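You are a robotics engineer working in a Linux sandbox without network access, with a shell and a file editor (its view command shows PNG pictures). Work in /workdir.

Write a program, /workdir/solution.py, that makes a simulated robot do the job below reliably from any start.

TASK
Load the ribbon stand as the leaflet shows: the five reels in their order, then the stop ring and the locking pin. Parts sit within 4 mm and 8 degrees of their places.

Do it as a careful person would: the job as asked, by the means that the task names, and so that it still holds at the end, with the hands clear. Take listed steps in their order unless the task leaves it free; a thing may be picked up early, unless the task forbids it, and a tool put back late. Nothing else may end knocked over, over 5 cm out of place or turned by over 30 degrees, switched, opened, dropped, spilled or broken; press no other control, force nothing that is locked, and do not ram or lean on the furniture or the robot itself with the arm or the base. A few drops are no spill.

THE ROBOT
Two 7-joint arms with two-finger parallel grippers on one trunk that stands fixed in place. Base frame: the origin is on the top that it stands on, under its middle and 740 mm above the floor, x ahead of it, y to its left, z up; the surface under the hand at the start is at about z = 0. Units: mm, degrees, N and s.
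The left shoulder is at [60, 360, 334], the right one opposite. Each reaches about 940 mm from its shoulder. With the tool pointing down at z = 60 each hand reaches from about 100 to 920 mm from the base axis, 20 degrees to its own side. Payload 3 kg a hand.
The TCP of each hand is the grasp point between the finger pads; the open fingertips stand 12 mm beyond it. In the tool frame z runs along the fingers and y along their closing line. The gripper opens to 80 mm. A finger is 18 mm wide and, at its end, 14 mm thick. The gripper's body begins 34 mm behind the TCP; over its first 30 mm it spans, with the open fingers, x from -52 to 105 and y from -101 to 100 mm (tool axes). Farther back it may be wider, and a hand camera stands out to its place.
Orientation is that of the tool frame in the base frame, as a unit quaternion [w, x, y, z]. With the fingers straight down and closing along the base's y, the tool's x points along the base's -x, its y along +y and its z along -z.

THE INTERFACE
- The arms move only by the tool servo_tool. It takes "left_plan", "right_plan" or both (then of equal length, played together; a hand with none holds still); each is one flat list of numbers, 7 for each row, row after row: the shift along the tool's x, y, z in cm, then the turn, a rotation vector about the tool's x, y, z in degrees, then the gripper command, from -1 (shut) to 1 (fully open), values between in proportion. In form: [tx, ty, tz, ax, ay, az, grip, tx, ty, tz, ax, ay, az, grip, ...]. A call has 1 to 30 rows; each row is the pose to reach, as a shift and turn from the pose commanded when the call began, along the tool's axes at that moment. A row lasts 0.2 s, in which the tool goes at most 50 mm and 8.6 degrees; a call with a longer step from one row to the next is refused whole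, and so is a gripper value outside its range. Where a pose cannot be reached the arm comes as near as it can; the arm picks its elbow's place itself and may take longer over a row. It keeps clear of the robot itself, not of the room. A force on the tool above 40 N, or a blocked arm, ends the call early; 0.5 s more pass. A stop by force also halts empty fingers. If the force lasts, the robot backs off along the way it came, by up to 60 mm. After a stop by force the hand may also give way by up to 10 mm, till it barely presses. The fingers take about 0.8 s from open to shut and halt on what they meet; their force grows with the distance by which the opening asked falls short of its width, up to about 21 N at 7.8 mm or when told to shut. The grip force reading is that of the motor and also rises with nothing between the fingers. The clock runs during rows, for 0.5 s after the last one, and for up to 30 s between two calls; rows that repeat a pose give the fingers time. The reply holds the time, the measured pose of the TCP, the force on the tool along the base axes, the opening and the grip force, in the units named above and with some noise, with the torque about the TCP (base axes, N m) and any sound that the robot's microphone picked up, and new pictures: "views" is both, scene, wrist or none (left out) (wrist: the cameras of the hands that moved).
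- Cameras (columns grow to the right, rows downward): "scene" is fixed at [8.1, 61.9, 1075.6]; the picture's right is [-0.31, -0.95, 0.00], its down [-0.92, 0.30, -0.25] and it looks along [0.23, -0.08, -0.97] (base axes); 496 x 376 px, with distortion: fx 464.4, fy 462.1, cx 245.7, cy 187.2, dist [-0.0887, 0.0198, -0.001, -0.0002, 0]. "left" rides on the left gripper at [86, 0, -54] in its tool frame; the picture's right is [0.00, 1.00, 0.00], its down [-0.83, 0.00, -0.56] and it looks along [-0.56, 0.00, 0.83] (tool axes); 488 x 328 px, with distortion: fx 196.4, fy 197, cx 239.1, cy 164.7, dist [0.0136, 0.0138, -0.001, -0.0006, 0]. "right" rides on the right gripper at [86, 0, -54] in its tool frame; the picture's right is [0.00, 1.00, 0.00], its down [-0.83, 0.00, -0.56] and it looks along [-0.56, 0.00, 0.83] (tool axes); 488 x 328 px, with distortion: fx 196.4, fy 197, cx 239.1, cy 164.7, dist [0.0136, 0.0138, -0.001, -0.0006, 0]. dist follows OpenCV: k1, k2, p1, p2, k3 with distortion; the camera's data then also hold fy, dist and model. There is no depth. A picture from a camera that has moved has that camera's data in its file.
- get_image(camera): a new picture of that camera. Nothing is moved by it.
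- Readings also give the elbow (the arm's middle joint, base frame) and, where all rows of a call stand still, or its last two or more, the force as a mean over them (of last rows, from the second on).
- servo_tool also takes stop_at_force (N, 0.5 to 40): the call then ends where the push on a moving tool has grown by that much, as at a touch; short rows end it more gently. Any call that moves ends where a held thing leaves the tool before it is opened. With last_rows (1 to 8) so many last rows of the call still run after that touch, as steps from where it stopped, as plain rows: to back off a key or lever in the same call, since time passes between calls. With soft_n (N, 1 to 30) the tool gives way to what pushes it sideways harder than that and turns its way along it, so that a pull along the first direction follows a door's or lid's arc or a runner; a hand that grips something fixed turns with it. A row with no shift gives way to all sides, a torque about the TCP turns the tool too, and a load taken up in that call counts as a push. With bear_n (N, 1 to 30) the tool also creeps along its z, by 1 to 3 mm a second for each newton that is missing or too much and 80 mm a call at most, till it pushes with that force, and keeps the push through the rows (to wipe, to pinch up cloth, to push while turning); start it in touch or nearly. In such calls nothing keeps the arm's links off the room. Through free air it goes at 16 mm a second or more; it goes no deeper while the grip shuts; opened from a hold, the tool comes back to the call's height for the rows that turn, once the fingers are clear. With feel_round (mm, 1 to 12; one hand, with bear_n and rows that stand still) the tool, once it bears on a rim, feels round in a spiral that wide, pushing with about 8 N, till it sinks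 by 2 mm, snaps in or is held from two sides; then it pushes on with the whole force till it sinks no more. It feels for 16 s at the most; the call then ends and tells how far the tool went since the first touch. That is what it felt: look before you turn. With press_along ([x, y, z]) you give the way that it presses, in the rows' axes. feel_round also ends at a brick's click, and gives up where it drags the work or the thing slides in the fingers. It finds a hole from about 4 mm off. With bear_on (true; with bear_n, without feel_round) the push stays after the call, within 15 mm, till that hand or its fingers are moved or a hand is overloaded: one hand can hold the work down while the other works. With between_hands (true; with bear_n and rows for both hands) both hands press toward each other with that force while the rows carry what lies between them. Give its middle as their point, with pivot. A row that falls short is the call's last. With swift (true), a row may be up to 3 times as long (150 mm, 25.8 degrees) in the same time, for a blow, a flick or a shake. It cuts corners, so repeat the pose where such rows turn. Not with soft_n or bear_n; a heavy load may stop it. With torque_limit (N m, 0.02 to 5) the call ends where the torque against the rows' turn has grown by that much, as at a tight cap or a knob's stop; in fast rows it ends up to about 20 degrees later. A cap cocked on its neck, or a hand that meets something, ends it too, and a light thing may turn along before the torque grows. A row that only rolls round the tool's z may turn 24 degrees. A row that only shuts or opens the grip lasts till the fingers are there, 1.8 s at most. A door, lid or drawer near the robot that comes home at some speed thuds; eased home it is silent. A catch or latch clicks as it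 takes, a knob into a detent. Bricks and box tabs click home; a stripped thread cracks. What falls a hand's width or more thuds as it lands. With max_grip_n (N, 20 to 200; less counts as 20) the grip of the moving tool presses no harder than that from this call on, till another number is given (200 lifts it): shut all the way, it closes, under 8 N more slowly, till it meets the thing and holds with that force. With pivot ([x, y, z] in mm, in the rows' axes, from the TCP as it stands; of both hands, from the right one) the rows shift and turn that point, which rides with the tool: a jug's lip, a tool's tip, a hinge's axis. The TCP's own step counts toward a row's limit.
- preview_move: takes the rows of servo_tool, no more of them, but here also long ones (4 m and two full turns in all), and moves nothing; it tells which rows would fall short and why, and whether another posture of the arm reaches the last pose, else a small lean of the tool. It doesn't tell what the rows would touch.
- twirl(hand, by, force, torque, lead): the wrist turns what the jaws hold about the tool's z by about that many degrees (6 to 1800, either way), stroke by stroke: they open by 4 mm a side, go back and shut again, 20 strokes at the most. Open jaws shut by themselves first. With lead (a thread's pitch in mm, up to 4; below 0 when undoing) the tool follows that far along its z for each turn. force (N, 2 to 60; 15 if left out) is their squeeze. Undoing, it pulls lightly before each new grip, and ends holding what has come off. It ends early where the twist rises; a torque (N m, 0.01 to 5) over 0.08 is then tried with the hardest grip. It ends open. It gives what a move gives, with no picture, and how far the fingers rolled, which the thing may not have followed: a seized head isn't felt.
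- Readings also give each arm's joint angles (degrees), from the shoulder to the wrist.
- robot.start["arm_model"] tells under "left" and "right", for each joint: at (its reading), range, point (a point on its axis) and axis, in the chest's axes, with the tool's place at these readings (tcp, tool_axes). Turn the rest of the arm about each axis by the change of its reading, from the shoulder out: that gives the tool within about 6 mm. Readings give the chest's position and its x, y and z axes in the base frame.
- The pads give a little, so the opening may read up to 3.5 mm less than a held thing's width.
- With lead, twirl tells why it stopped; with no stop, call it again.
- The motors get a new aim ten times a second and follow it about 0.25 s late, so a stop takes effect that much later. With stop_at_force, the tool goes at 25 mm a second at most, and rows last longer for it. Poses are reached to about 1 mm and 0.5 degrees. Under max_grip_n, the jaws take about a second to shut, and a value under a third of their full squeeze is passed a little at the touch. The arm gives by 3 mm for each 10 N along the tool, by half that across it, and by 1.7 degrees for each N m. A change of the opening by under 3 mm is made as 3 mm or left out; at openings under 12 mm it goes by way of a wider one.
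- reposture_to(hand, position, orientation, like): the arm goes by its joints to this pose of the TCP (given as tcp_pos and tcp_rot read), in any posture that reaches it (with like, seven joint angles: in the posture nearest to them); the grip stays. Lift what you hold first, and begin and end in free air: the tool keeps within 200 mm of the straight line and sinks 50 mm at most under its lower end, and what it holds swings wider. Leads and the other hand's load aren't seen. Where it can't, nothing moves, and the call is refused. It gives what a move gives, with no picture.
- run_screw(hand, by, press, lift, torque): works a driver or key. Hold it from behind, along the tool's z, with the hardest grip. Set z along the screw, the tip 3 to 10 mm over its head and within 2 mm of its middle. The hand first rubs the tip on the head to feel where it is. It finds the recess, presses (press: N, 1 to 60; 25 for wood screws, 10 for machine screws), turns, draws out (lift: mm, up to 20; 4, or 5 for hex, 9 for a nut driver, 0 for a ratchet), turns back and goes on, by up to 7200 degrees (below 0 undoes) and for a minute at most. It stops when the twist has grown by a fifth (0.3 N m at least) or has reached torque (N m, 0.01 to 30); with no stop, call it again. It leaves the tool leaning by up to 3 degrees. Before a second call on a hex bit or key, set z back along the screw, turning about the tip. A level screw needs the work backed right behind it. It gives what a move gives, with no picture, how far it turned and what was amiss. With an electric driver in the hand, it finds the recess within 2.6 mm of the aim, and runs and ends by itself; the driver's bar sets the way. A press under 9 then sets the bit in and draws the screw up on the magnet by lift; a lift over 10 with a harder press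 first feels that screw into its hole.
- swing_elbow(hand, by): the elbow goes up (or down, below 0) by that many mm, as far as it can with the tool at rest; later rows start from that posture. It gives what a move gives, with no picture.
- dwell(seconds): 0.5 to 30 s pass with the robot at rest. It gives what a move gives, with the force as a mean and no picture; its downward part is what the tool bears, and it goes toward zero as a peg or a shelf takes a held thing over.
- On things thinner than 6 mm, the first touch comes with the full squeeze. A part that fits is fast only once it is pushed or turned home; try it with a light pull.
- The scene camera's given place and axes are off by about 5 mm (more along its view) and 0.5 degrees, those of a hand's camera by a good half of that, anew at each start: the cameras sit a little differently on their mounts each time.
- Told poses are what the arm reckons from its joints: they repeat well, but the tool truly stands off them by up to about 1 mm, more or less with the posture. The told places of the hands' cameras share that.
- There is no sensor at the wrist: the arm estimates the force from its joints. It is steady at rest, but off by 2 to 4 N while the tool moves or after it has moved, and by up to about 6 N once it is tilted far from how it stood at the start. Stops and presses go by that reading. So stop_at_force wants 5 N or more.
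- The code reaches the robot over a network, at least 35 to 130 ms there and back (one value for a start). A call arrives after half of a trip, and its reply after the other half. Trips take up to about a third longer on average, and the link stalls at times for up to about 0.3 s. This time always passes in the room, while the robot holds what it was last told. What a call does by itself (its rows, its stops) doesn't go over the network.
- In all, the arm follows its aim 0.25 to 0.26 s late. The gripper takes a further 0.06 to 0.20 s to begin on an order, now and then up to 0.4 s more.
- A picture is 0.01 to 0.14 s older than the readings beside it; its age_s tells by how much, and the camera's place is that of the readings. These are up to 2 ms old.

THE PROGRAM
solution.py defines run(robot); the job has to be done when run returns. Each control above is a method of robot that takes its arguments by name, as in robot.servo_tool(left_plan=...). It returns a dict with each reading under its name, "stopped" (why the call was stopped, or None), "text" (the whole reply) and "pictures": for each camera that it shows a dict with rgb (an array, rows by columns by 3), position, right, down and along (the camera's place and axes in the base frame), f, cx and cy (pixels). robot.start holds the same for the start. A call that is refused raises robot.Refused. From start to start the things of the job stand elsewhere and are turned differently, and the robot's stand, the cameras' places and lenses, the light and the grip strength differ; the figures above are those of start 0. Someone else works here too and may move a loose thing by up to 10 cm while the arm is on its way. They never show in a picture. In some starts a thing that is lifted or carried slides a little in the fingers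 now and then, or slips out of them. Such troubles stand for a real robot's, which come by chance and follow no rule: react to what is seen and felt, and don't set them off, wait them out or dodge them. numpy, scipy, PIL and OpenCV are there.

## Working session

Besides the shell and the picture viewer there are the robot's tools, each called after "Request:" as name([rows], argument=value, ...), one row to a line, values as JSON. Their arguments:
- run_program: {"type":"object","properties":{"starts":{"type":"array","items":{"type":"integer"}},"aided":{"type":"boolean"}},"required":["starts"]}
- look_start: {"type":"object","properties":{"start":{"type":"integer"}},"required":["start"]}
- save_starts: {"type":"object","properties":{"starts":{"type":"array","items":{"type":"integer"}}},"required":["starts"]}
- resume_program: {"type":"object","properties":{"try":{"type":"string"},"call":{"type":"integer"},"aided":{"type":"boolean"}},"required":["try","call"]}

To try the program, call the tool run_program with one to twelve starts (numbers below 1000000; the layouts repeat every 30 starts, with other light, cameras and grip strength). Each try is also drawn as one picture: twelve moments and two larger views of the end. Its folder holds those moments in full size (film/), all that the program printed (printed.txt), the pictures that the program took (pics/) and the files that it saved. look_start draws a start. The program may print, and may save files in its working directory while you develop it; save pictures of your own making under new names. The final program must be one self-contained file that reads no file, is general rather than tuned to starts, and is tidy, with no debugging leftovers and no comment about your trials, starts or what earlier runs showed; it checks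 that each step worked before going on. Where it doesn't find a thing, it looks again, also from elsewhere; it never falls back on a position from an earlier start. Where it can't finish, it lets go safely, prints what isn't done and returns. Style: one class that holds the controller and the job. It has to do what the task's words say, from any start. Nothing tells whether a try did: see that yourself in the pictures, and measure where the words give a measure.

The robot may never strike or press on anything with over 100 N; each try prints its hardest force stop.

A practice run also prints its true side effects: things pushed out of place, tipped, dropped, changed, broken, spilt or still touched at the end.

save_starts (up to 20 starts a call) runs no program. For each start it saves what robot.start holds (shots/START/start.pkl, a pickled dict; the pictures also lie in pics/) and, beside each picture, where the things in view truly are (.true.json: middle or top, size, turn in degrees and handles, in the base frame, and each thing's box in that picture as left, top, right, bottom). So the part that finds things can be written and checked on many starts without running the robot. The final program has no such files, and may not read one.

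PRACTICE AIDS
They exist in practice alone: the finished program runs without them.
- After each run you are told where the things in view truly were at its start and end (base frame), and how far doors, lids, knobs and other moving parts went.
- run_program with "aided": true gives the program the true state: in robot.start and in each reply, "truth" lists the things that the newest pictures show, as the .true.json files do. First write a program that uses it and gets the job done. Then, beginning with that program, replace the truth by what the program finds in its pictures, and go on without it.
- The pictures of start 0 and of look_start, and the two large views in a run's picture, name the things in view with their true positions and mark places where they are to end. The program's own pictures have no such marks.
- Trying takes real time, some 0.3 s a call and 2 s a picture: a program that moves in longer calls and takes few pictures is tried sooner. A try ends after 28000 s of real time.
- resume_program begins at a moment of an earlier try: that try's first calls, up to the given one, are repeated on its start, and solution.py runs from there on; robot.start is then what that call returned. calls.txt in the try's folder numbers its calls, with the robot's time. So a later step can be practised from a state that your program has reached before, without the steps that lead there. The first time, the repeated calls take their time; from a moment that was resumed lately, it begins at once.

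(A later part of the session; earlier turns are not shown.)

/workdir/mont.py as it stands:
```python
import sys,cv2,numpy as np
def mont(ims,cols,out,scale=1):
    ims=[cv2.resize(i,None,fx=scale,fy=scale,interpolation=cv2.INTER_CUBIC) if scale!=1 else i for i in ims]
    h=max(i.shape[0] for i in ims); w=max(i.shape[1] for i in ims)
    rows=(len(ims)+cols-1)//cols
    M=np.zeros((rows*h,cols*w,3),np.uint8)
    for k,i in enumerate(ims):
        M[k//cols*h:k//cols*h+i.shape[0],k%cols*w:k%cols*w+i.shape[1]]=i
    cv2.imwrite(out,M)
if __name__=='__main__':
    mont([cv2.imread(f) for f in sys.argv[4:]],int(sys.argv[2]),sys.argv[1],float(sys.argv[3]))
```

View /workdir/v/a.png

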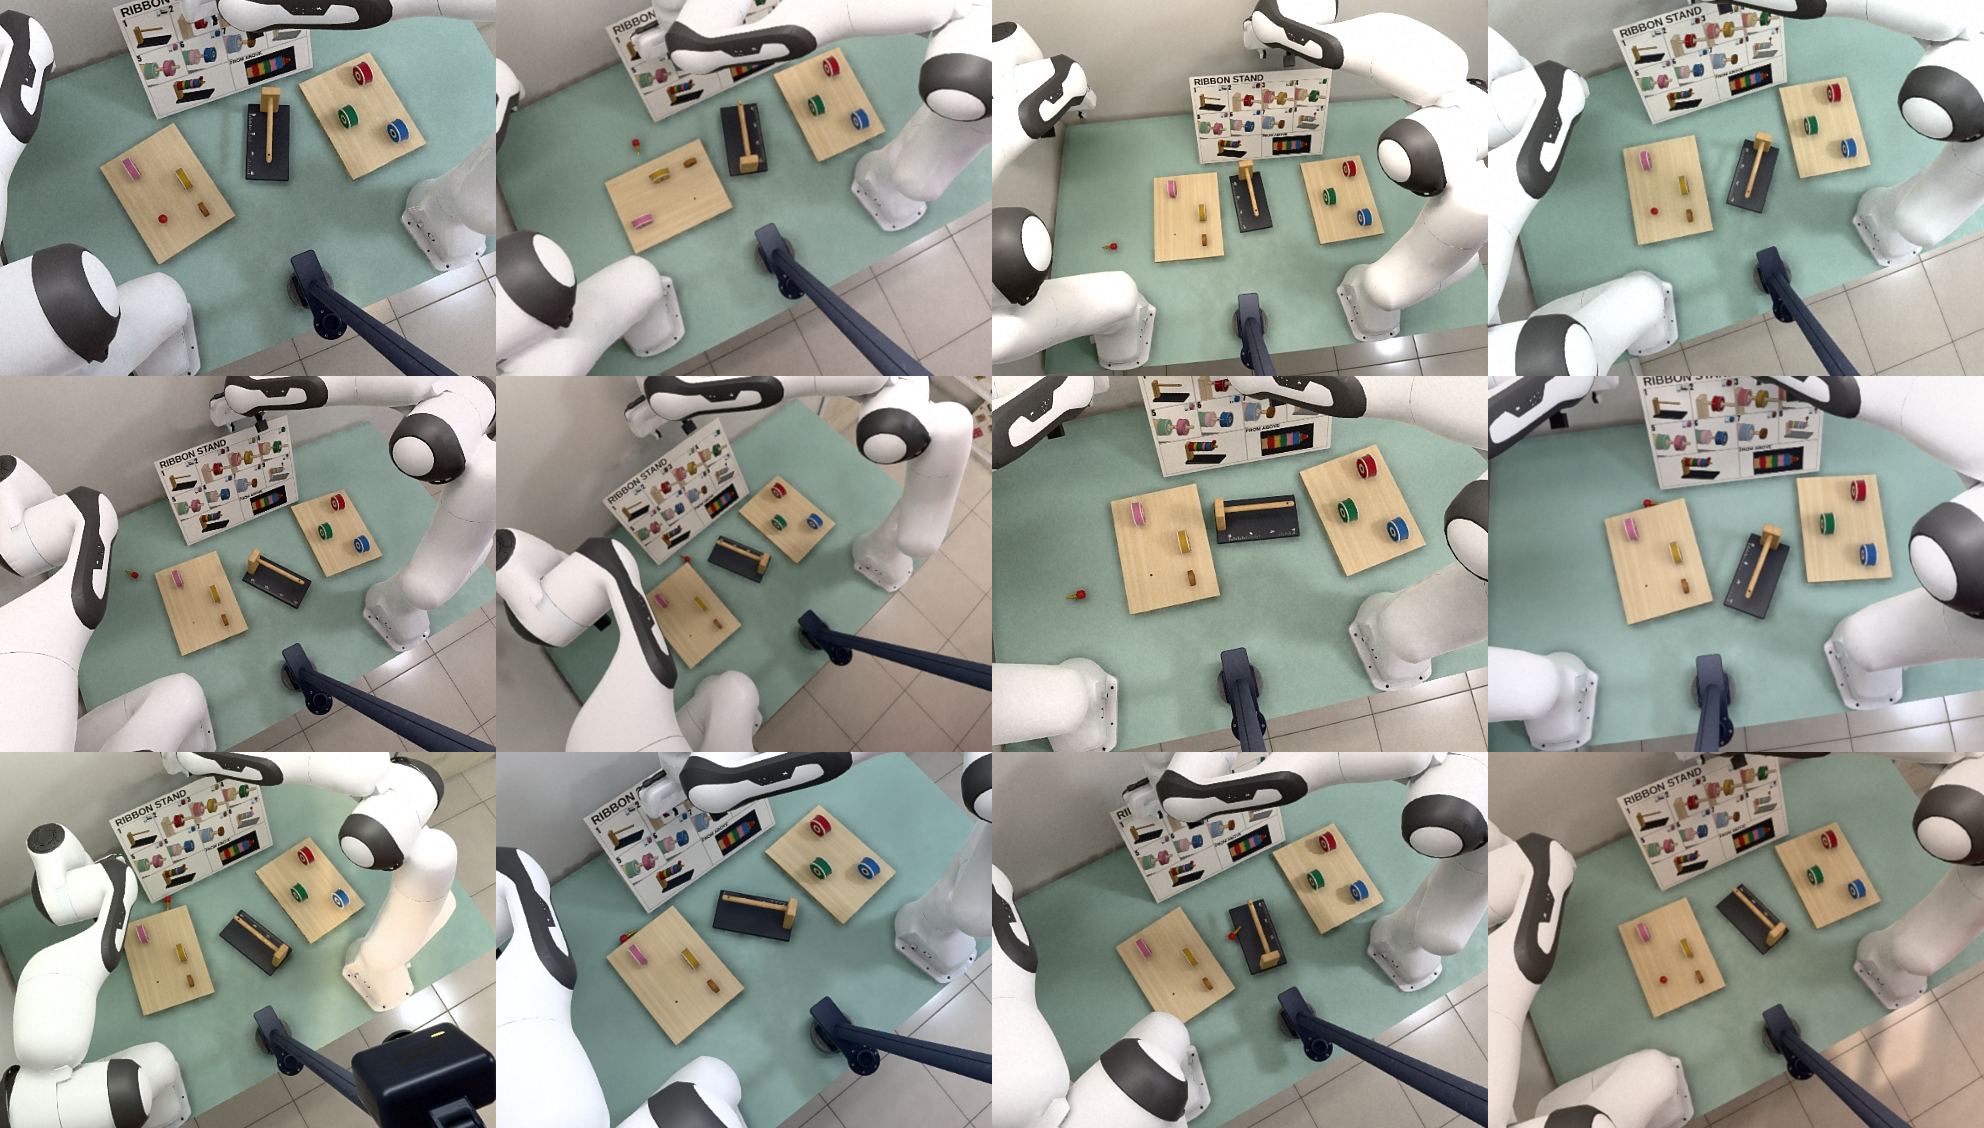

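View /workdir/v/b.png

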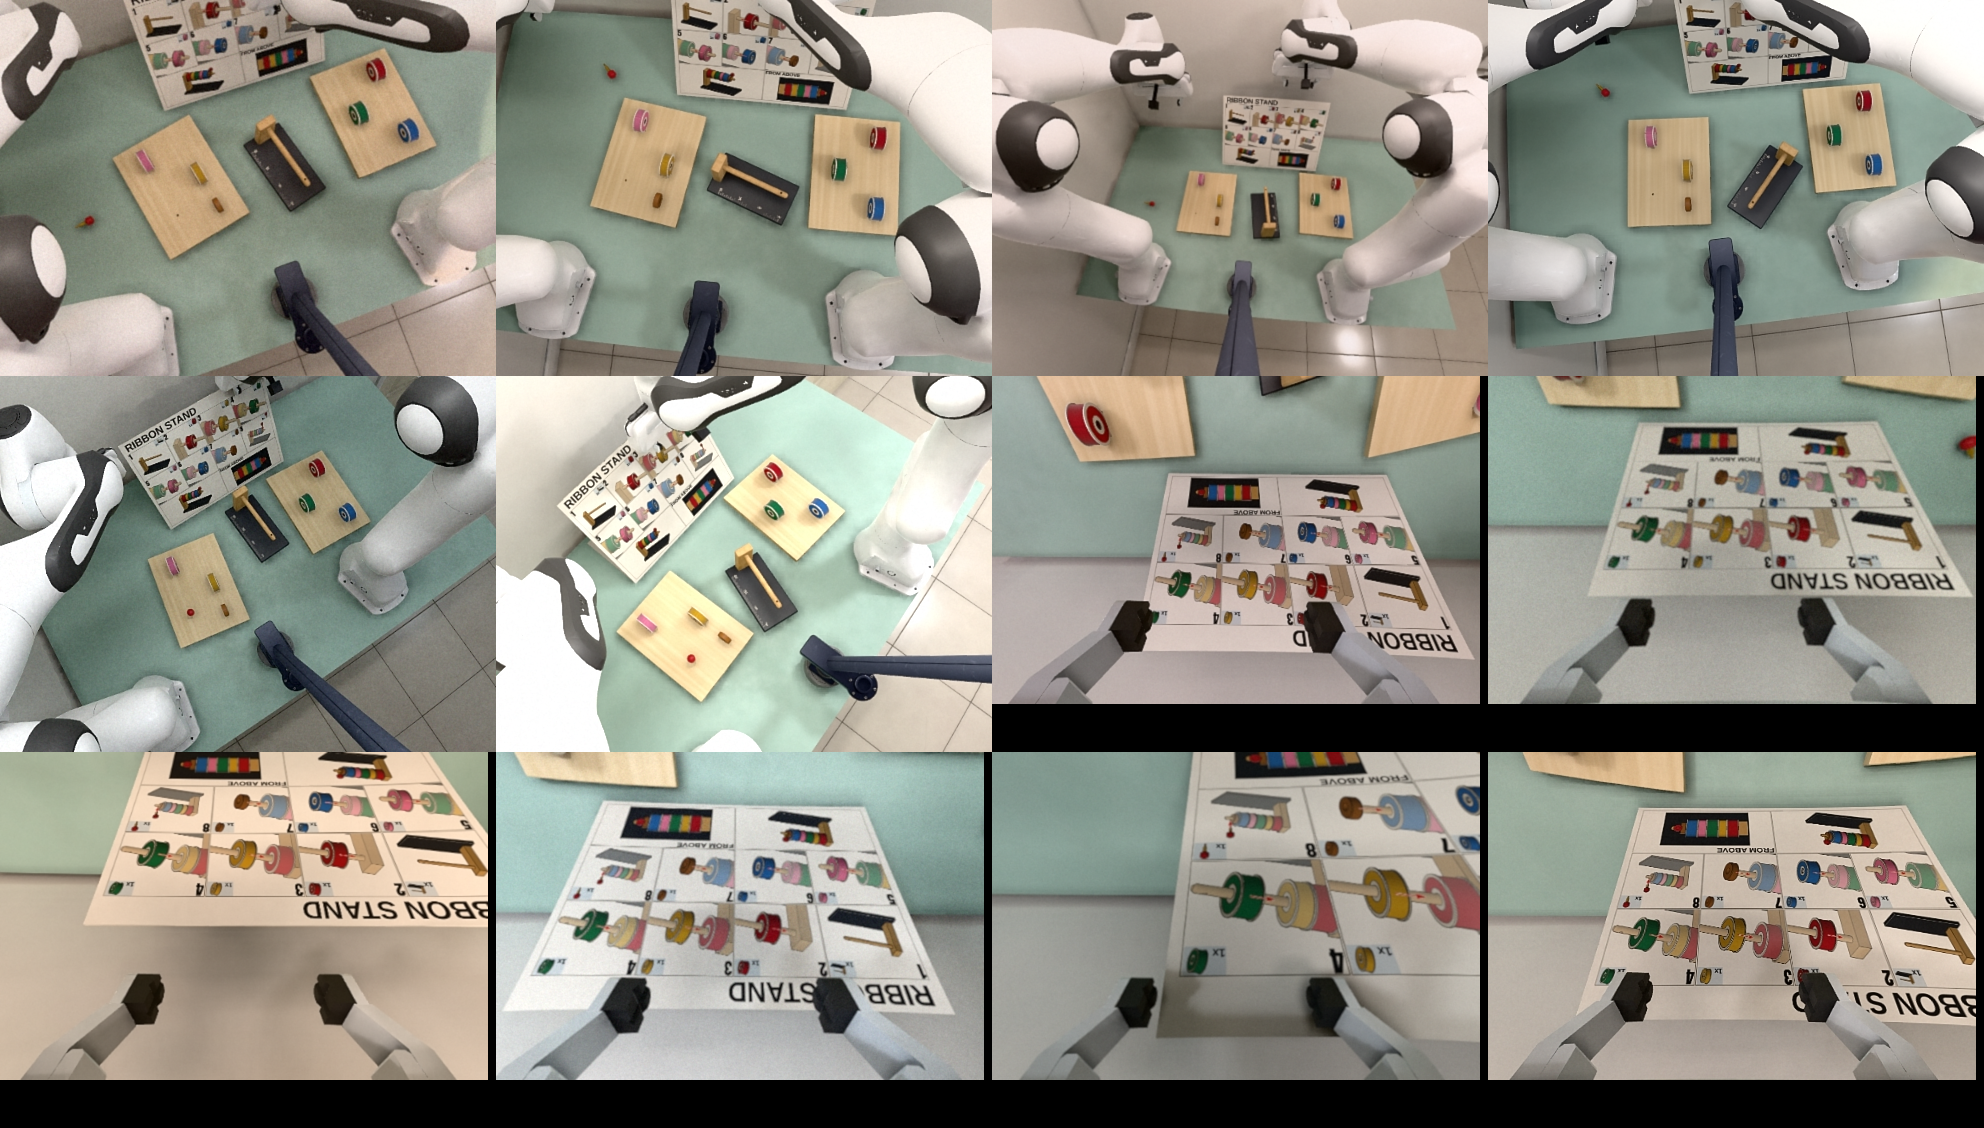

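```bash
cd /workdir; python3 mont.py v/a.png 2 2 runs/003_start1/pics/000_scene.png shots/1/pics/000_scene.png; python3 - <<'E'
import cv2
a=cv2.imread('shots/29/pics/000_right.png')[::-1,::-1]
b=cv2.imread('shots/28/pics/000_right.png')[::-1,::-1]
from mont import mont
mont([a,b],2,'v/b.png',2)
E
```

```text
(no output)
```

View /workdir/v/a.png

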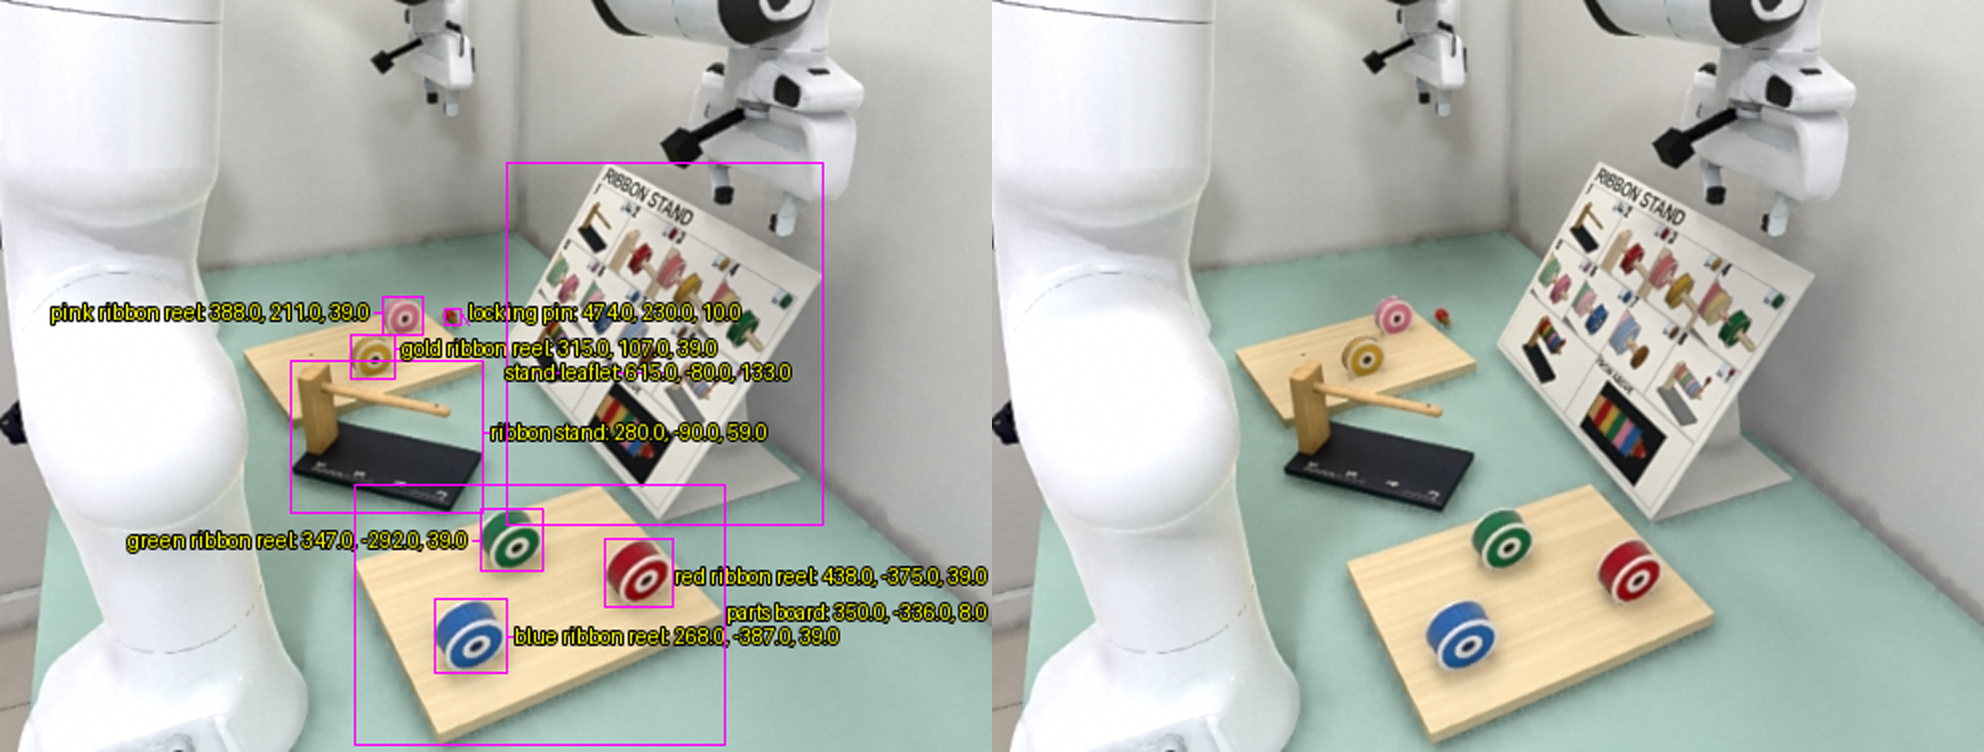

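View /workdir/v/b.png

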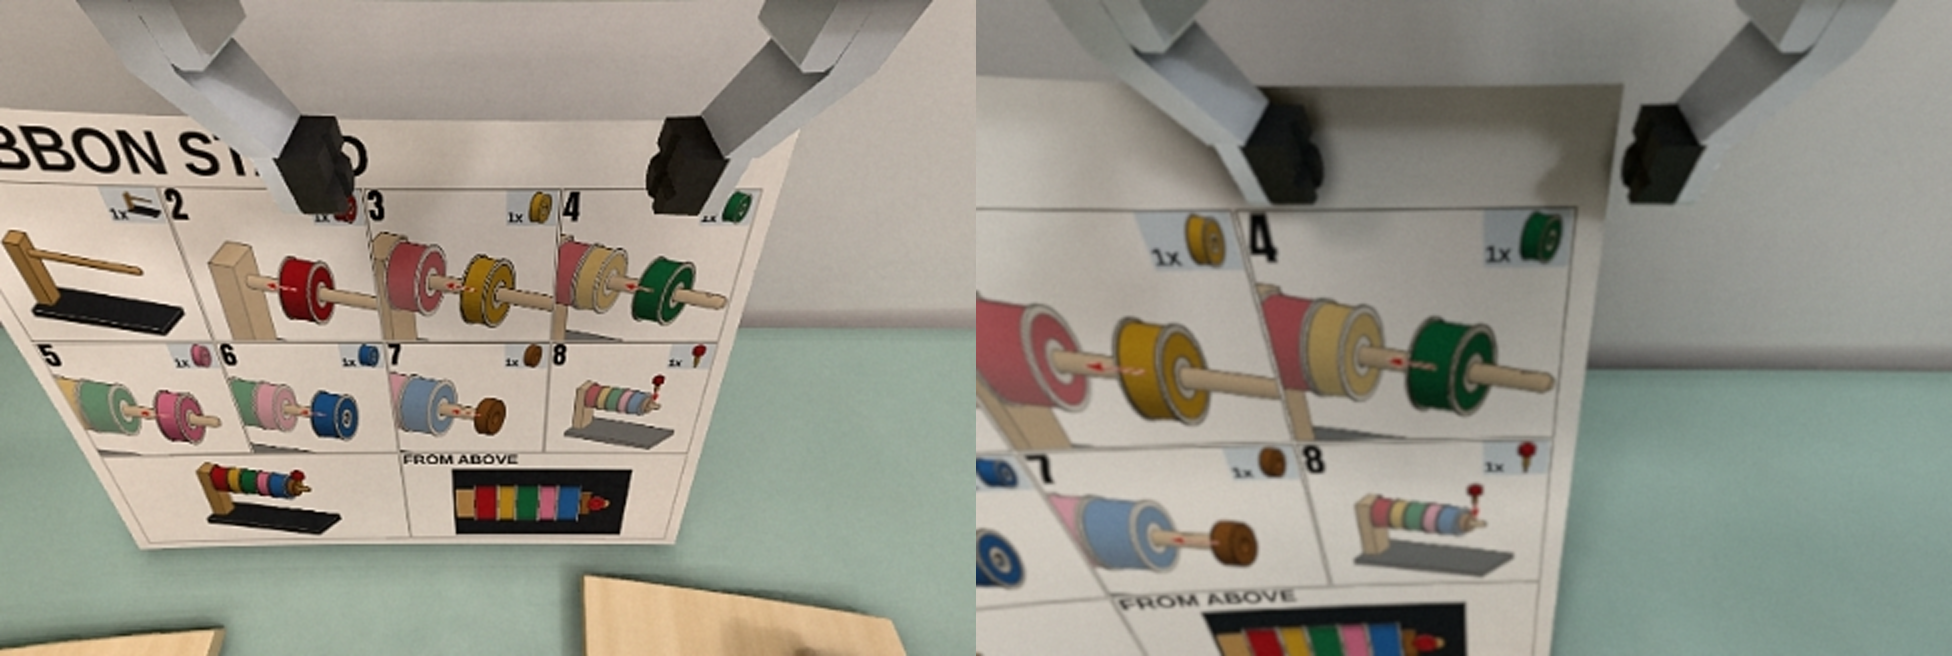

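```bash
cd /workdir; cat > base.py <<'E'
import numpy as np, pickle, os, time
from scipy.spatial.transform import Rotation as Rot
def down(yaw, tilt=0.0):
    """tool x at azimuth yaw; tilt>0 leans fingers toward tool -x"""
    c,s=np.cos(np.radians(yaw)),np.sin(np.radians(yaw))
    R=np.array([[c,s,0],[s,-c,0],[0,0,-1.0]])
    return R@Rot.from_euler('y',-tilt,degrees=True).as_matrix()
class B:
    def __init__(s,robot):
        s.r=robot; s.last=robot.start; s.grip={'left':1.0,'right':1.0}; s.n=0; s.log=[]
        s.truth={}
        s.note(robot.start)
    def note(s,rep):
        for t in (rep.get('truth') or {}).get('things',[]) if isinstance(rep.get('truth'),dict) else (rep.get('truth') or []):
            s.truth[t['name']]=t
    def pose(s,h):
        q=s.last[h+'_tcp_rot']
        return np.array(s.last[h+'_tcp_pos'],float),Rot.from_quat([q[1],q[2],q[3],q[0]]).as_matrix()
    def go(s,h,p=None,R=None,grip=None,step=40,astep=8,hold=0,**kw):
        p0,R0=s.pose(h)
        p=p0 if p is None else np.array(p,float); R=R0 if R is None else R
        if grip is not None: s.grip[h]=grip
        d=R0.T@(p-p0); w=Rot.from_matrix(R0.T@R).as_rotvec(degrees=True)
        n=max(1,int(np.ceil(np.linalg.norm(d)/step)),int(np.ceil(np.linalg.norm(w)/astep)))
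        m=min(n,30-hold)
        rows=[[*(d*k/n/10),*(w*k/n),s.grip[h]] for k in range(1,m+1)]
        rows+=[rows[-1]]*hold
        s.last=s.r.servo_tool(**{h+'_plan':[float(x) for r in rows for x in r]},**kw)
        s.note(s.last)
        if m<n and not s.last['stopped']: return s.go(h,p,R,grip,step,astep,hold,**kw)
        p1,R1=s.pose(h)
        print(h,'t',s.last['time'],'err',(p1-p).round(2),Rot.from_matrix(R1@R.T).as_rotvec(degrees=True).round(2),'F',s.last[h+'_ft_force'],'w',s.last[h+'_gripper_width'],s.last['stopped'])
        return s.last
    def shot(s,h,tag=''):
        rep=s.r.get_image(camera=h); s.note(rep)
        s.log.append(dict(tag=tag,cam=h,pic=rep['pictures'][h],rep={k:v for k,v in rep.items() if k!='pictures'},last={k:v for k,v in s.last.items() if k!='pictures'}))
        return rep
    def save(s):
        pickle.dump(s.log,open('log.pkl','wb'))
E
cat > ex1.py <<'E'
def run(robot):
    print(os.getcwd(), os.listdir('.'), [m for m in dir(robot) if not m.startswith('_')])
    b=B(robot)
    print(robot.start.get('truth'))
    st=b.truth['ribbon stand']; c=np.array(st['centre']); yaw=st['yaw']
    u=np.array([np.cos(np.radians(yaw)),np.sin(np.radians(yaw)),0])
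    h='right'
    t0=time.time()
    b.go(h,[c[0],c[1],330])
    print(b.last['text'])
    b.go(h,[c[0],c[1],250],down(yaw+180)); r=b.shot(h,'st'); print(r.keys(), r['text'])
    for z in (200,160):
        for k in (-40,40,100):
            p=c+u*k; b.go(h,[p[0],p[1],z]); b.shot(h,'st')
    p=c+u*110; b.go(h,[p[0],p[1],120]); b.shot(h,'st')
    b.go(h,[p[0],p[1],200])
    b.go(h,[c[0],c[1],200],down(yaw+90)); b.shot(h,'st')
    for k in (-50,60):
        p=c+u*k; b.go(h,[p[0],p[1],150]); b.shot(h,'st')
    b.go(h,[c[0],c[1],200])
    re=b.truth['green ribbon reel']; p=np.array(re['centre'])
    b.go(h,[p[0],p[1],200],down(re['yaw']-90)); b.shot(h,'reel')
    for z in (120,80,39):
        b.go(h,[p[0],p[1],z]); b.shot(h,'reel')
    b.go(h,grip=-1); b.shot(h,'held'); print(b.last['text'])
    b.go(h,[p[0],p[1],120]); b.shot(h,'held')
    b.go(h,[p[0],p[1],40]);b.go(h,grip=1);b.go(h,[p[0],p[1],200])
    b.go(h,R=down(re['yaw']));b.go(h,R=down(re['yaw']+90));b.go(h,[p[0],p[1],80]); b.shot(h,'reel');b.go(h,[p[0],p[1],250])
    h='left'
    for n in ('stop ring','locking pin'):
        re=b.truth[n]; p=np.array(re['centre'])
        b.go(h,[p[0],p[1],200],down(270)); b.shot(h,n)
        for z in (100,60):
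            b.go(h,[p[0],p[1],z]); b.shot(h,n)
        if n=='locking pin':
            b.go(h,[p[0],p[1],41]);b.go(h,grip=-1);b.go(h,[p[0],p[1],100]);b.shot(h,n); print(b.last['text'])
        b.go(h,[p[0],p[1],200])
    print('real',time.time()-t0)
    b.save()
E
cat base.py ex1.py > solution.py
```

```text
(no output)
```

Request:
run_program(starts=[2], aided=true)

```text
start 2: the program ran to its end; ended at 53 s after 63 calls; force stops 0; side effects: none; picture: runs/004_start2/film.png
truly, at the start (base frame, mm): ribbon stand middle [332.0, -67.0, 59.0], turned 28.0 degrees; red ribbon reel middle [435.0, -343.0, 39.0], turned -177.0 degrees; gold ribbon reel middle [302.0, 112.0, 39.0], turned 174.0 degrees; green ribbon reel middle [345.0, -258.0, 39.0], turned -177.0 degrees; pink ribbon reel middle [402.0, 191.0, 39.0], turned 174.0 degrees; blue ribbon reel middle [265.0, -352.0, 39.0], turned -177.0 degrees; stop ring middle [218.0, 121.0, 30.0], turned 174.0 degrees; locking pin middle [258.0, 207.0, 28.0], turned -96.0 degrees; stand leaflet middle [609.0, -78.0, 133.0], turned -89.0 degrees; parts board middle [348.0, -303.0, 8.0], turned -87.0 degrees
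truly, at the end (base frame, mm): ribbon stand middle [332.0, -67.0, 59.0], turned 28.0 degrees; red ribbon reel middle [435.0, -343.0, 39.0], turned -177.0 degrees; gold ribbon reel middle [302.0, 112.0, 39.0], turned 174.0 degrees; green ribbon reel middle [361.0, -242.0, 29.0], turned -135.0 degrees; pink ribbon reel middle [402.0, 191.0, 39.0], turned 174.0 degrees; blue ribbon reel middle [265.0, -352.0, 39.0], turned -177.0 degrees; stop ring middle [218.0, 121.0, 30.0], turned 174.0 degrees; locking pin middle [258.0, 207.0, 28.0], turned -96.0 degrees; parts board middle [313.0, 161.0, 8.0], turned -96.0 degrees; parts board middle [348.0, -303.0, 8.0], turned -87.0 degrees; stand leaflet middle [609.0, -78.0, 133.0], turned -89.0 degrees
.3 71.9] [0. 0. 0.] F [-0.3, -1.5, 1.2] w 0.0 stopped in row 1 (right hand): the held thing left the tool; the commanded pose is now the measured one
right t 29.0 err [ 0.1  0.  -0.1] [0. 0. 0.] F [-0.6, -1.7, 0.8] w 80.0 None
right t 30.2 err [-0.1  0.1  0.5] [-0.16 -0.17  0.  ] F [0.1, 0.9, 0.6] w 80.0 None
right t 33.2 err [-0.2 -0.1 -0.4] [-0.12  0.11  0.09] F [-1.6, 0.6, 0.7] w 80.0 None
right t 36.2 err [0.1 0.1 0. ] [ 0.16  0.   -0.  ] F [0.4, 1.5, -0.3] w 80.0 None
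right t 37.5 err [ 0.2 -0.1  0. ] [ 0.24  0.09 -0.24] F [1.7, 0.7, -0.3] w 80.0 None
right t 39.2 err [-0.2  0.   0. ] [-0.15 -0.33 -0.16] F [0.5, 0.0, -0.7] w 80.0 None
left t 42.2 err [-0.1  1.2 -0.7] [ 0.41 -0.08  0.32] F [1.5, 0.9, -0.3] w 80.0 None
left t 43.4 err [ 0.6 -1.3  0.7] [-0.24  0.08 -0.49] F [0.1, -0.1, 1.2] w 80.0 None
left t 44.5 err [-0.3 -0.3 -0.4] [-0.08 -0.08 -0.  ] F [-0.4, 1.7, 1.3] w 80.0 None
left t 46.0 err [-0.5  0.4  0.5] [-0.24  0.08 -0.  ] F [-0.2, 1.4, -1.4] w 80.0 None
left t 47.1 err [ 0.3  0.2 -0.3] [ 0.    0.   -0.16] F [-1.4, -0.1, 0.5] w 80.0 None
left t 48.2 err [ 2.3 -1.3 67.2] [0.41 0.08 0.49] F [-0.4, 0.2, 1.0] w 80.0 None
left t 49.1 err [ 2.8 -2.7 96.1] [0.16 0.49 0.08] F [-0.8, 0.9, 1.0] w 80.0 None
left t 49.9 err [ 4.2 -3.5 96.2] [ 0.08 -0.08 -0.  ] F [0.4, 1.4, 1.7] w 80.0 None
left t 51.3 err [0. 0. 0.] [-0.    0.   -0.24] F [0.6, 1.2, 1.4] w 0.0 None
left t 52.1 err [ 4.5 -3.3 26.5] [0.16 0.49 0.  ] F [-1.0, 2.3, 2.4] w 0.0 None
time: 52.1
left_tcp_pos: [262.5, 203.7, 126.5]
left_tcp_rot: [0.001, 0.708, -0.706, -0.011]
left_ft_force: [-1.0, 2.3, 2.4]
left_moment: [-0.24, -0.16, 0.07]
left_gripper_width: 0.0
left_finger_force: 30.8
left_joint angles: [-18.7, -93.1, 90.7, 173.6, 90.0, 93.7, 77.8]
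left_elbow: [-212.0, 180.9, 316.0]
left hand out of reach, approached as far as the arm can: row 1 (row 1: joint 4 at its end (1 is at the shoulder); short by 27.0 mm and 0.0 degrees)
right_tcp_pos: [344.8, -257.6, 250.2]
right_tcp_rot: [-0.002, 0.724, -0.69, -0.001]
right_ft_force: [1.2, -2.2, -1.2]
right_moment: [0.05, 0.2, -0.25]
right_gripper_width: 80.0
right_finger_force: 0.1
right_joint angles: [41.9, -42.8, -24.9, 167.3, -20.4, 54.4, -57.4]
right_elbow: [-35.9, -492.9, 617.0]
left joints allow a turn about the tool's z of: [280.0, -40.0]
chest position: [0.1, -0.0, 334.1]
chest axes: [[1.0, 0.0, 0.0], [0.0, 1.0, 0.0], [0.0, 0.0, 1.0]]
left t 53.1 err [-0.5  0.8  0. ] [-0.16 -0.16  0.  ] F [-0.4, 0.5, -1.6] w 0.0 None
real 41.62194538116455
```

```bash
cd /workdir; ls runs/004_start2 runs/004_start2/*/ | head -80; head -c 7000 runs/004_start2/printed.txt | cut -c1-400
```

```text
runs/004_start2:
calls.txt
film
film.png
log.pkl
pics
printed.txt
solution.py

runs/004_start2/film/:
00_0s.png
01_5s.png
02_11s.png
03_16s.png
04_22s.png
05_27s.png
06_27s.png
07_33s.png
08_39s.png
09_44s.png
10_50s.png
11_53s.png

runs/004_start2/pics/:
000_left.json
000_left.png
000_right.json
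000_right.png
000_scene.json
000_scene.png
003_right.json
003_right.png
005_right.json
005_right.png
008_right.json
008_right.png
010_right.json
010_right.png
012_right.json
012_right.png
014_right.json
014_right.png
016_right.json
016_right.png
019_right.json
019_right.png
022_right.json
022_right.png
025_right.json
025_right.png
027_right.json
027_right.png
030_right.json
030_right.png
033_right.json
033_right.png
035_right.json
035_right.png
037_right.json
037_right.png
039_right.json
039_right.png
042_right.json
042_right.png
050_right.json
050_right.png
054_left.json
054_left.png
056_left.json
056_left.png
059_left.json
059_left.png
062_left.json
062_left.png
064_left.json
064_left.png
066_left.json
066_left.png
071_left.json
071_left.png
/workdir/runs/004_start2 ['.link', 'solution.py', 'printed.txt', 'pics'] ['Refused', 'start']
[{'name': 'ribbon stand', 'centre': [332.0, -67.0, 59.0], 'size': [196.0, 104.0, 118.0], 'yaw': 28.0, 'tilt': 0, 'foot_top_z': [0.0, 118.0]}, {'name': 'red ribbon reel', 'centre': [435.0, -343.0, 39.0], 'size': [56.0, 56.0, 26.0], 'yaw': -177.0, 'tilt': 90, 'foot_top_z': [11.0, 67.0]}, {'name': 'gold ribbon reel', 'centre': [302.0, 112.0, 39.0], 'size': [56.0, 56.0, 20.0], 'yaw': 174.0, 'tilt': 90
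right t 1.7 err [ 0.  -0.5  0.4] [0. 0. 0.] F [0.9, -0.1, 0.9] w 80.0 None
time: 1.7
left_tcp_pos: [572.5, 305.5, 351.7]
left_tcp_rot: [0.0, 0.0, 1.0, 0.0]
left_ft_force: [-0.2, 0.1, -0.1]
left_moment: [-0.2, 0.0, 0.01]
left_gripper_width: 80.0
left_finger_force: 0.2
left_joint angles: [3.4, -6.3, 2.6, 122.9, 0.3, 63.4, 5.8]
left_elbow: [106.9, 352.9, 657.1]
right_tcp_pos: [332.0, -67.5, 330.4]
right_tcp_rot: [0.001, -0.002, 1.0, -0.001]
right_ft_force: [0.9, -0.1, 0.9]
right_moment: [-0.21, 0.02, -0.15]
right_gripper_width: 80.0
right_finger_force: 0.1
right_joint angles: [19.0, -28.8, 26.2, 144.9, 13.7, 62.0, 35.5]
right_elbow: [-34.1, -354.0, 647.1]
right joints allow a turn about the tool's z of: [110.0, -300.0]
chest position: [0.0, -0.0, 334.1]
chest axes: [[1.0, -0.0001, 0.0], [0.0001, 1.0, 0.0], [0.0, 0.0, 1.0]]
right t 3.1 err [ 0.3  0.6 -0.7] [-0.06  0.22 -0.12] F [0.7, -0.1, 0.6] w 80.0 None
dict_keys(['stopped', 'text', 'taken', 'truth', 'pictures']) taken
right t 4.2 err [-0.48 -0.72 -0.2 ] [ 0.03 -0.11 -0.22] F [1.1, 1.1, -0.4] w 80.0 None
right t 5.4 err [0.88 1.02 0.4 ] [-0.17  0.2   0.  ] F [-0.3, 1.4, 0.4] w 80.0 None
right t 6.5 err [-0.69  0.15  0.6 ] [0. 0. 0.] F [-1.3, -0.3, 1.4] w 80.0 None
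right t 7.9 err [ 0.52 -1.32 -0.8 ] [ 0.3  -0.28 -0.  ] F [-1.0, -0.8, -0.1] w 80.0 None
right t 9.1 err [-0.12  1.32 -0.1 ] [-0.28  0.17  0.11] F [0.3, -0.3, -0.3] w 80.0 None
right t 10.2 err [-0.39 -0.35 -0.1 ] [0.11 0.03 0.14] F [-1.4, 0.4, -0.5] w 80.0 None
right t 11.3 err [0.08 0.36 1.1 ] [ 0.03 -0.11  0.  ] F [0.2, 0.5, 1.5] w 80.0 None
right t 12.3 err [-0.12  0.06 -0.7 ] [ 0.06 -0.22  0.  ] F [0.2, 0.3, -0.1] w 80.0 None
right t 15.3 err [ 0.7 -0.3  0.6] [ 0.16  0.04 -0.1 ] F [2.4, -0.4, 0.3] w 80.0 None
right t 16.4 err [-0.75 -0.43 -0.1 ] [-0.06 -0.1   0.26] F [1.6, 0.5, 1.3] w 80.0 None
right t 17.8 err [ 0.42 -0.27 -0.6 ] [-0.04  0.16  0.  ] F [-1.2, 0.3, 0.3] w 80.0 None
right t 18.8 err [-0.3  0.5  0. ] [ 0.2  -0.12 -0.  ] F [0.7, 1.5, 0.1] w 80.0 None
right t 20.4 err [-0.1 -0.6  0.7] [ 0.23  0.41 -0.25] F [1.6, 0.2, 0.6] w 80.0 None
right t 21.6 err [-0.3 -0.1  0.5] [-0.64 -0.34  0.16] F [-0.2, -0.2, 1.1] w 80.0 None
right t 22.8 err [ 0.7  0.4 -0.4] [ 0.08  0.08 -0.  ] F [0.2, 0.8, 0.9] w 80.0 None
right t 23.9 err [0.  0.4 0.4] [ 0.08 -0.08  0.  ] F [0.1, 0.0, 1.0] w 80.0 None
right t 25.5 err [-0.1 -0.1 -0.4] [0. 0. 0.] F [0.4, -0.5, 1.4] w 54.9 None
time: 25.5
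left_tcp_pos: [572.5, 305.4, 351.7]
left_tcp_rot: [0.0, 0.0, 1.0, 0.0]
left_ft_force: [1.1, 0.6, 0.4]
left_mean force: [1.11, 0.61, 0.39]
left_moment: [-0.02, 0.06, -0.01]
left_gripper_width: 80.0
left_finger_force: 0.1
left_joint angles: [3.4, -6.3, 2.6, 123.0, 0.3, 63.4, 5.8]
left_elbow: [107.1, 353.0, 657.0]
right_tcp_pos: [344.9, -257.7, 39.0]
right_tcp_rot: [0.001, 0.689, 0.725, -0.002]
right_ft_force: [0.4, -0.5, 1.4]
right_mean force: [0.3, -0.45, 1.3]
right_moment: [-0.09, 0.05, -0.13]
right_gripper_width: 54.9
right_finger_force: 40.1
right_joint angles: [17.1, 10.1, -1.5, 170.2, -15.3, -0.1, 118.0]
right_elbow: [190.9, -322.0, 631.0]
right joints allow a turn about the tool's z of: [60.0, -360.0]
chest position: [0.1, -0.0, 334.1]
chest axes: [[1.0, 0.0, 0.0], [0.0, 1.0, 0.0], [0.0, 0.0, 1.0]]
right t 26.8 err [-0.6 -0.4 -0.1] [0. 0. 0.] F [0.7, 0.2, 1.1] w 49.0 None
right t 27.5 err [ 0.2 -0.3 71.9] [0. 0. 0.] F [-0.3, -1.5, 1.2] w 0.0 stopped in row 1 (right hand): the held thing left the tool; the commanded pose is now the measured one
right t 29.0 err [ 0.1  0.  -0.1] [0. 0. 0.] F [-0.6, -1.7, 0.8] w 80.0 None
right t 30.2 err [-0.1  0.1  0.5] [-0.16 -0.17  0.  ] F [0.1, 0.9, 0.6] w 80.0 None
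right t 33.2 err [-0.2 -0.1 -0.4] [-0.12  0.11  0.09] F [-1.6, 0.6, 0.7] w 80.0 None
right t 36.2 err [0.1 0.1 0. ] [ 0.16  0.   -0.  ] F [0.4, 1.5, -0.3] w 80.0 None
right t 37.5 err [ 0.2 -0.1  0. ] [ 0.24  0.09 -0.24] F [1.7, 0.7, -0.3] w 80.0 None
right t 39.2 err [-0.2  0.   0. ] [-0.15 -0.33 -0.16] F [0.5, 0.0, -0.7] w 80.0 None
left t 42.2 err [-0.1  1.2 -0.7] [ 0.41 -0.08  0.32] F [1.5, 0.9, -0.3] w 80.0 None
left t 43.4 err [ 0.6 -1.3  0.7] [-0.24  0.08 -0.49] F [0.1, -0.1, 1.2] w 80.0 None
left t 44.5 err [-0.3 -0.3 -0.4] [-0.08 -0.08 -0.  ] F [-0.4, 1.7, 1.3] w 80.0 None
left t 46.0 err [-0.5  0.4  0.5] [-0.24  0.08 -0.  ] F [-0.2, 1.4, -1.4] w 80.0 None
left t 47.1 err [ 0.3  0.2 -0.3] [ 0.    0.   -0.16] F [-1.4, -0.1, 0.5] w 80.0 None
left t 48.2 err [ 2.3 -1.3 67.2] [0.41 0.08 0.49] F [-0.4, 0.2, 1.0] w 80.0 None
left t 49.1 err [ 2.8 -2.7 96.1] [0.16 0.49 0.08] F [-0.8, 0.9, 1.0] w 80.0 None
left t 49.9 err [ 4.2 -3.5 96.2] [ 0.08 -0.08 -0.  ] F [0.4, 1.4, 1.7] w 80.0 None
left t 51.3 err [0. 0. 0.] [-0.    0.   -0.24] F [0.6, 1.2, 1.4] w 0.0 None
left t 52.1 err [ 4.5 -3.3 26.5] [0.16 0.49 0.  ] F [-1.0, 2.3, 2.4] w 0.0 None
time: 52.1
left_tcp_pos: [262.5, 203.7, 126.5]
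left_tcp_rot: [0.001, 0.708, -0.706, -0.011]
left_ft_force: [-1.0, 2.3, 2.4]
left_moment: [-0.24, -0.16, 0.07]
left_gripper_width: 0.0
left_finger_force: 30.8
left_joint angles: [-18.7, -93.1, 90.7, 173.6, 90.0, 93.7, 77.8]
left_elbow: [-212.0, 180.9, 316.0]
left hand out of reach, approached as far as the arm can: row 1 (row 1: joint 4 at its end (1 is at the shoulder); short by 27.0 mm and 0.0 degrees)
right_tcp_pos: [344.8, -257.6, 250.2]
right_tcp_rot: [-0.002, 0.724, -0.69, -0.001]
right_ft_force: [1.2, -2.2, -1.2]
right_moment: [0.05, 0.2, -0.25]
right_gripper_width: 80.0
right_finger_force: 0.1
right
```

View /workdir/runs/004_start2/film.png

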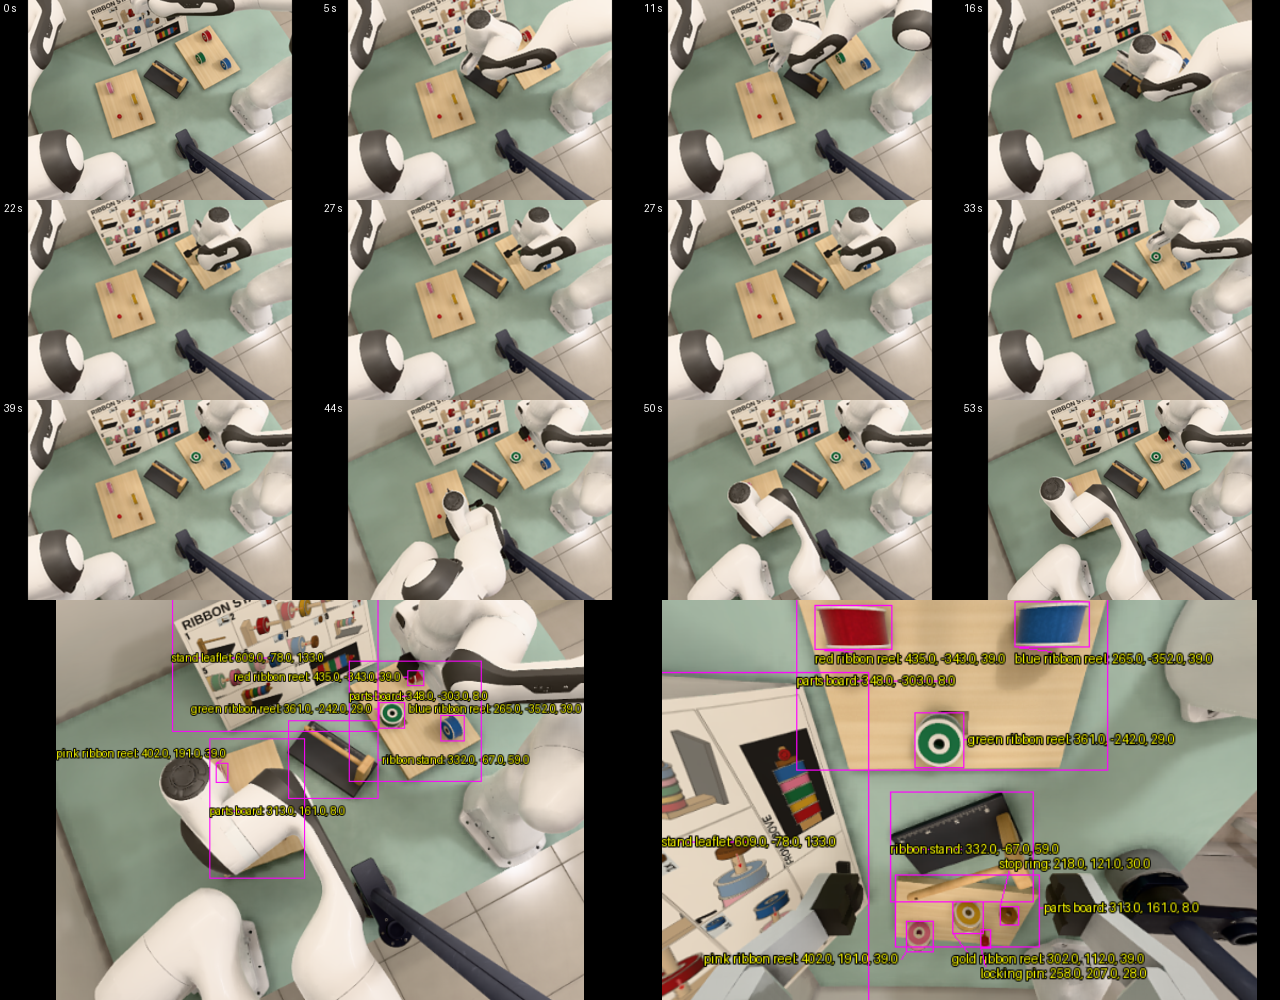

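```bash
cd /workdir; P=runs/004_start2/pics; python3 mont.py v/a.png 3 1.33 $P/{003,005,008,010,012,014,016,019,022}_right.png;  python3 mont.py v/b.png 3 1.33 $P/{025,027,030,033,035,037,039,042,050}_right.png; cat runs/004_start2/calls.txt | head -50 | cut -c1-150
```

```text
1 1.7 s servo_tool
2 3.1 s servo_tool
3 3.2 s get_image
4 4.2 s servo_tool
5 4.2 s get_image
6 5.4 s servo_tool
7 5.5 s get_image
8 6.5 s servo_tool
9 6.5 s get_image
10 7.9 s servo_tool
11 8.0 s get_image
12 9.1 s servo_tool
13 9.2 s get_image
14 10.2 s servo_tool
15 10.3 s get_image
16 11.3 s servo_tool
17 11.3 s get_image
18 12.3 s servo_tool
19 15.3 s servo_tool
20 15.4 s get_image
21 16.4 s servo_tool
22 16.4 s get_image
23 17.8 s servo_tool
24 17.8 s get_image
25 18.8 s servo_tool
26 20.4 s servo_tool
27 20.5 s get_image
28 21.6 s servo_tool
29 21.7 s get_image
30 22.8 s servo_tool
31 22.9 s get_image
32 23.9 s servo_tool
33 24.0 s get_image
34 25.5 s servo_tool
35 25.6 s get_image
36 26.8 s servo_tool
37 26.8 s get_image
38 27.5 s servo_tool
39 29.0 s servo_tool
40 30.2 s servo_tool
41 33.2 s servo_tool
42 36.2 s servo_tool
43 37.5 s servo_tool
44 37.6 s get_image
45 39.2 s servo_tool
46 42.2 s servo_tool
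47 42.2 s get_image
48 43.4 s servo_tool
49 43.5 s get_image
50 44.5 s servo_tool
```

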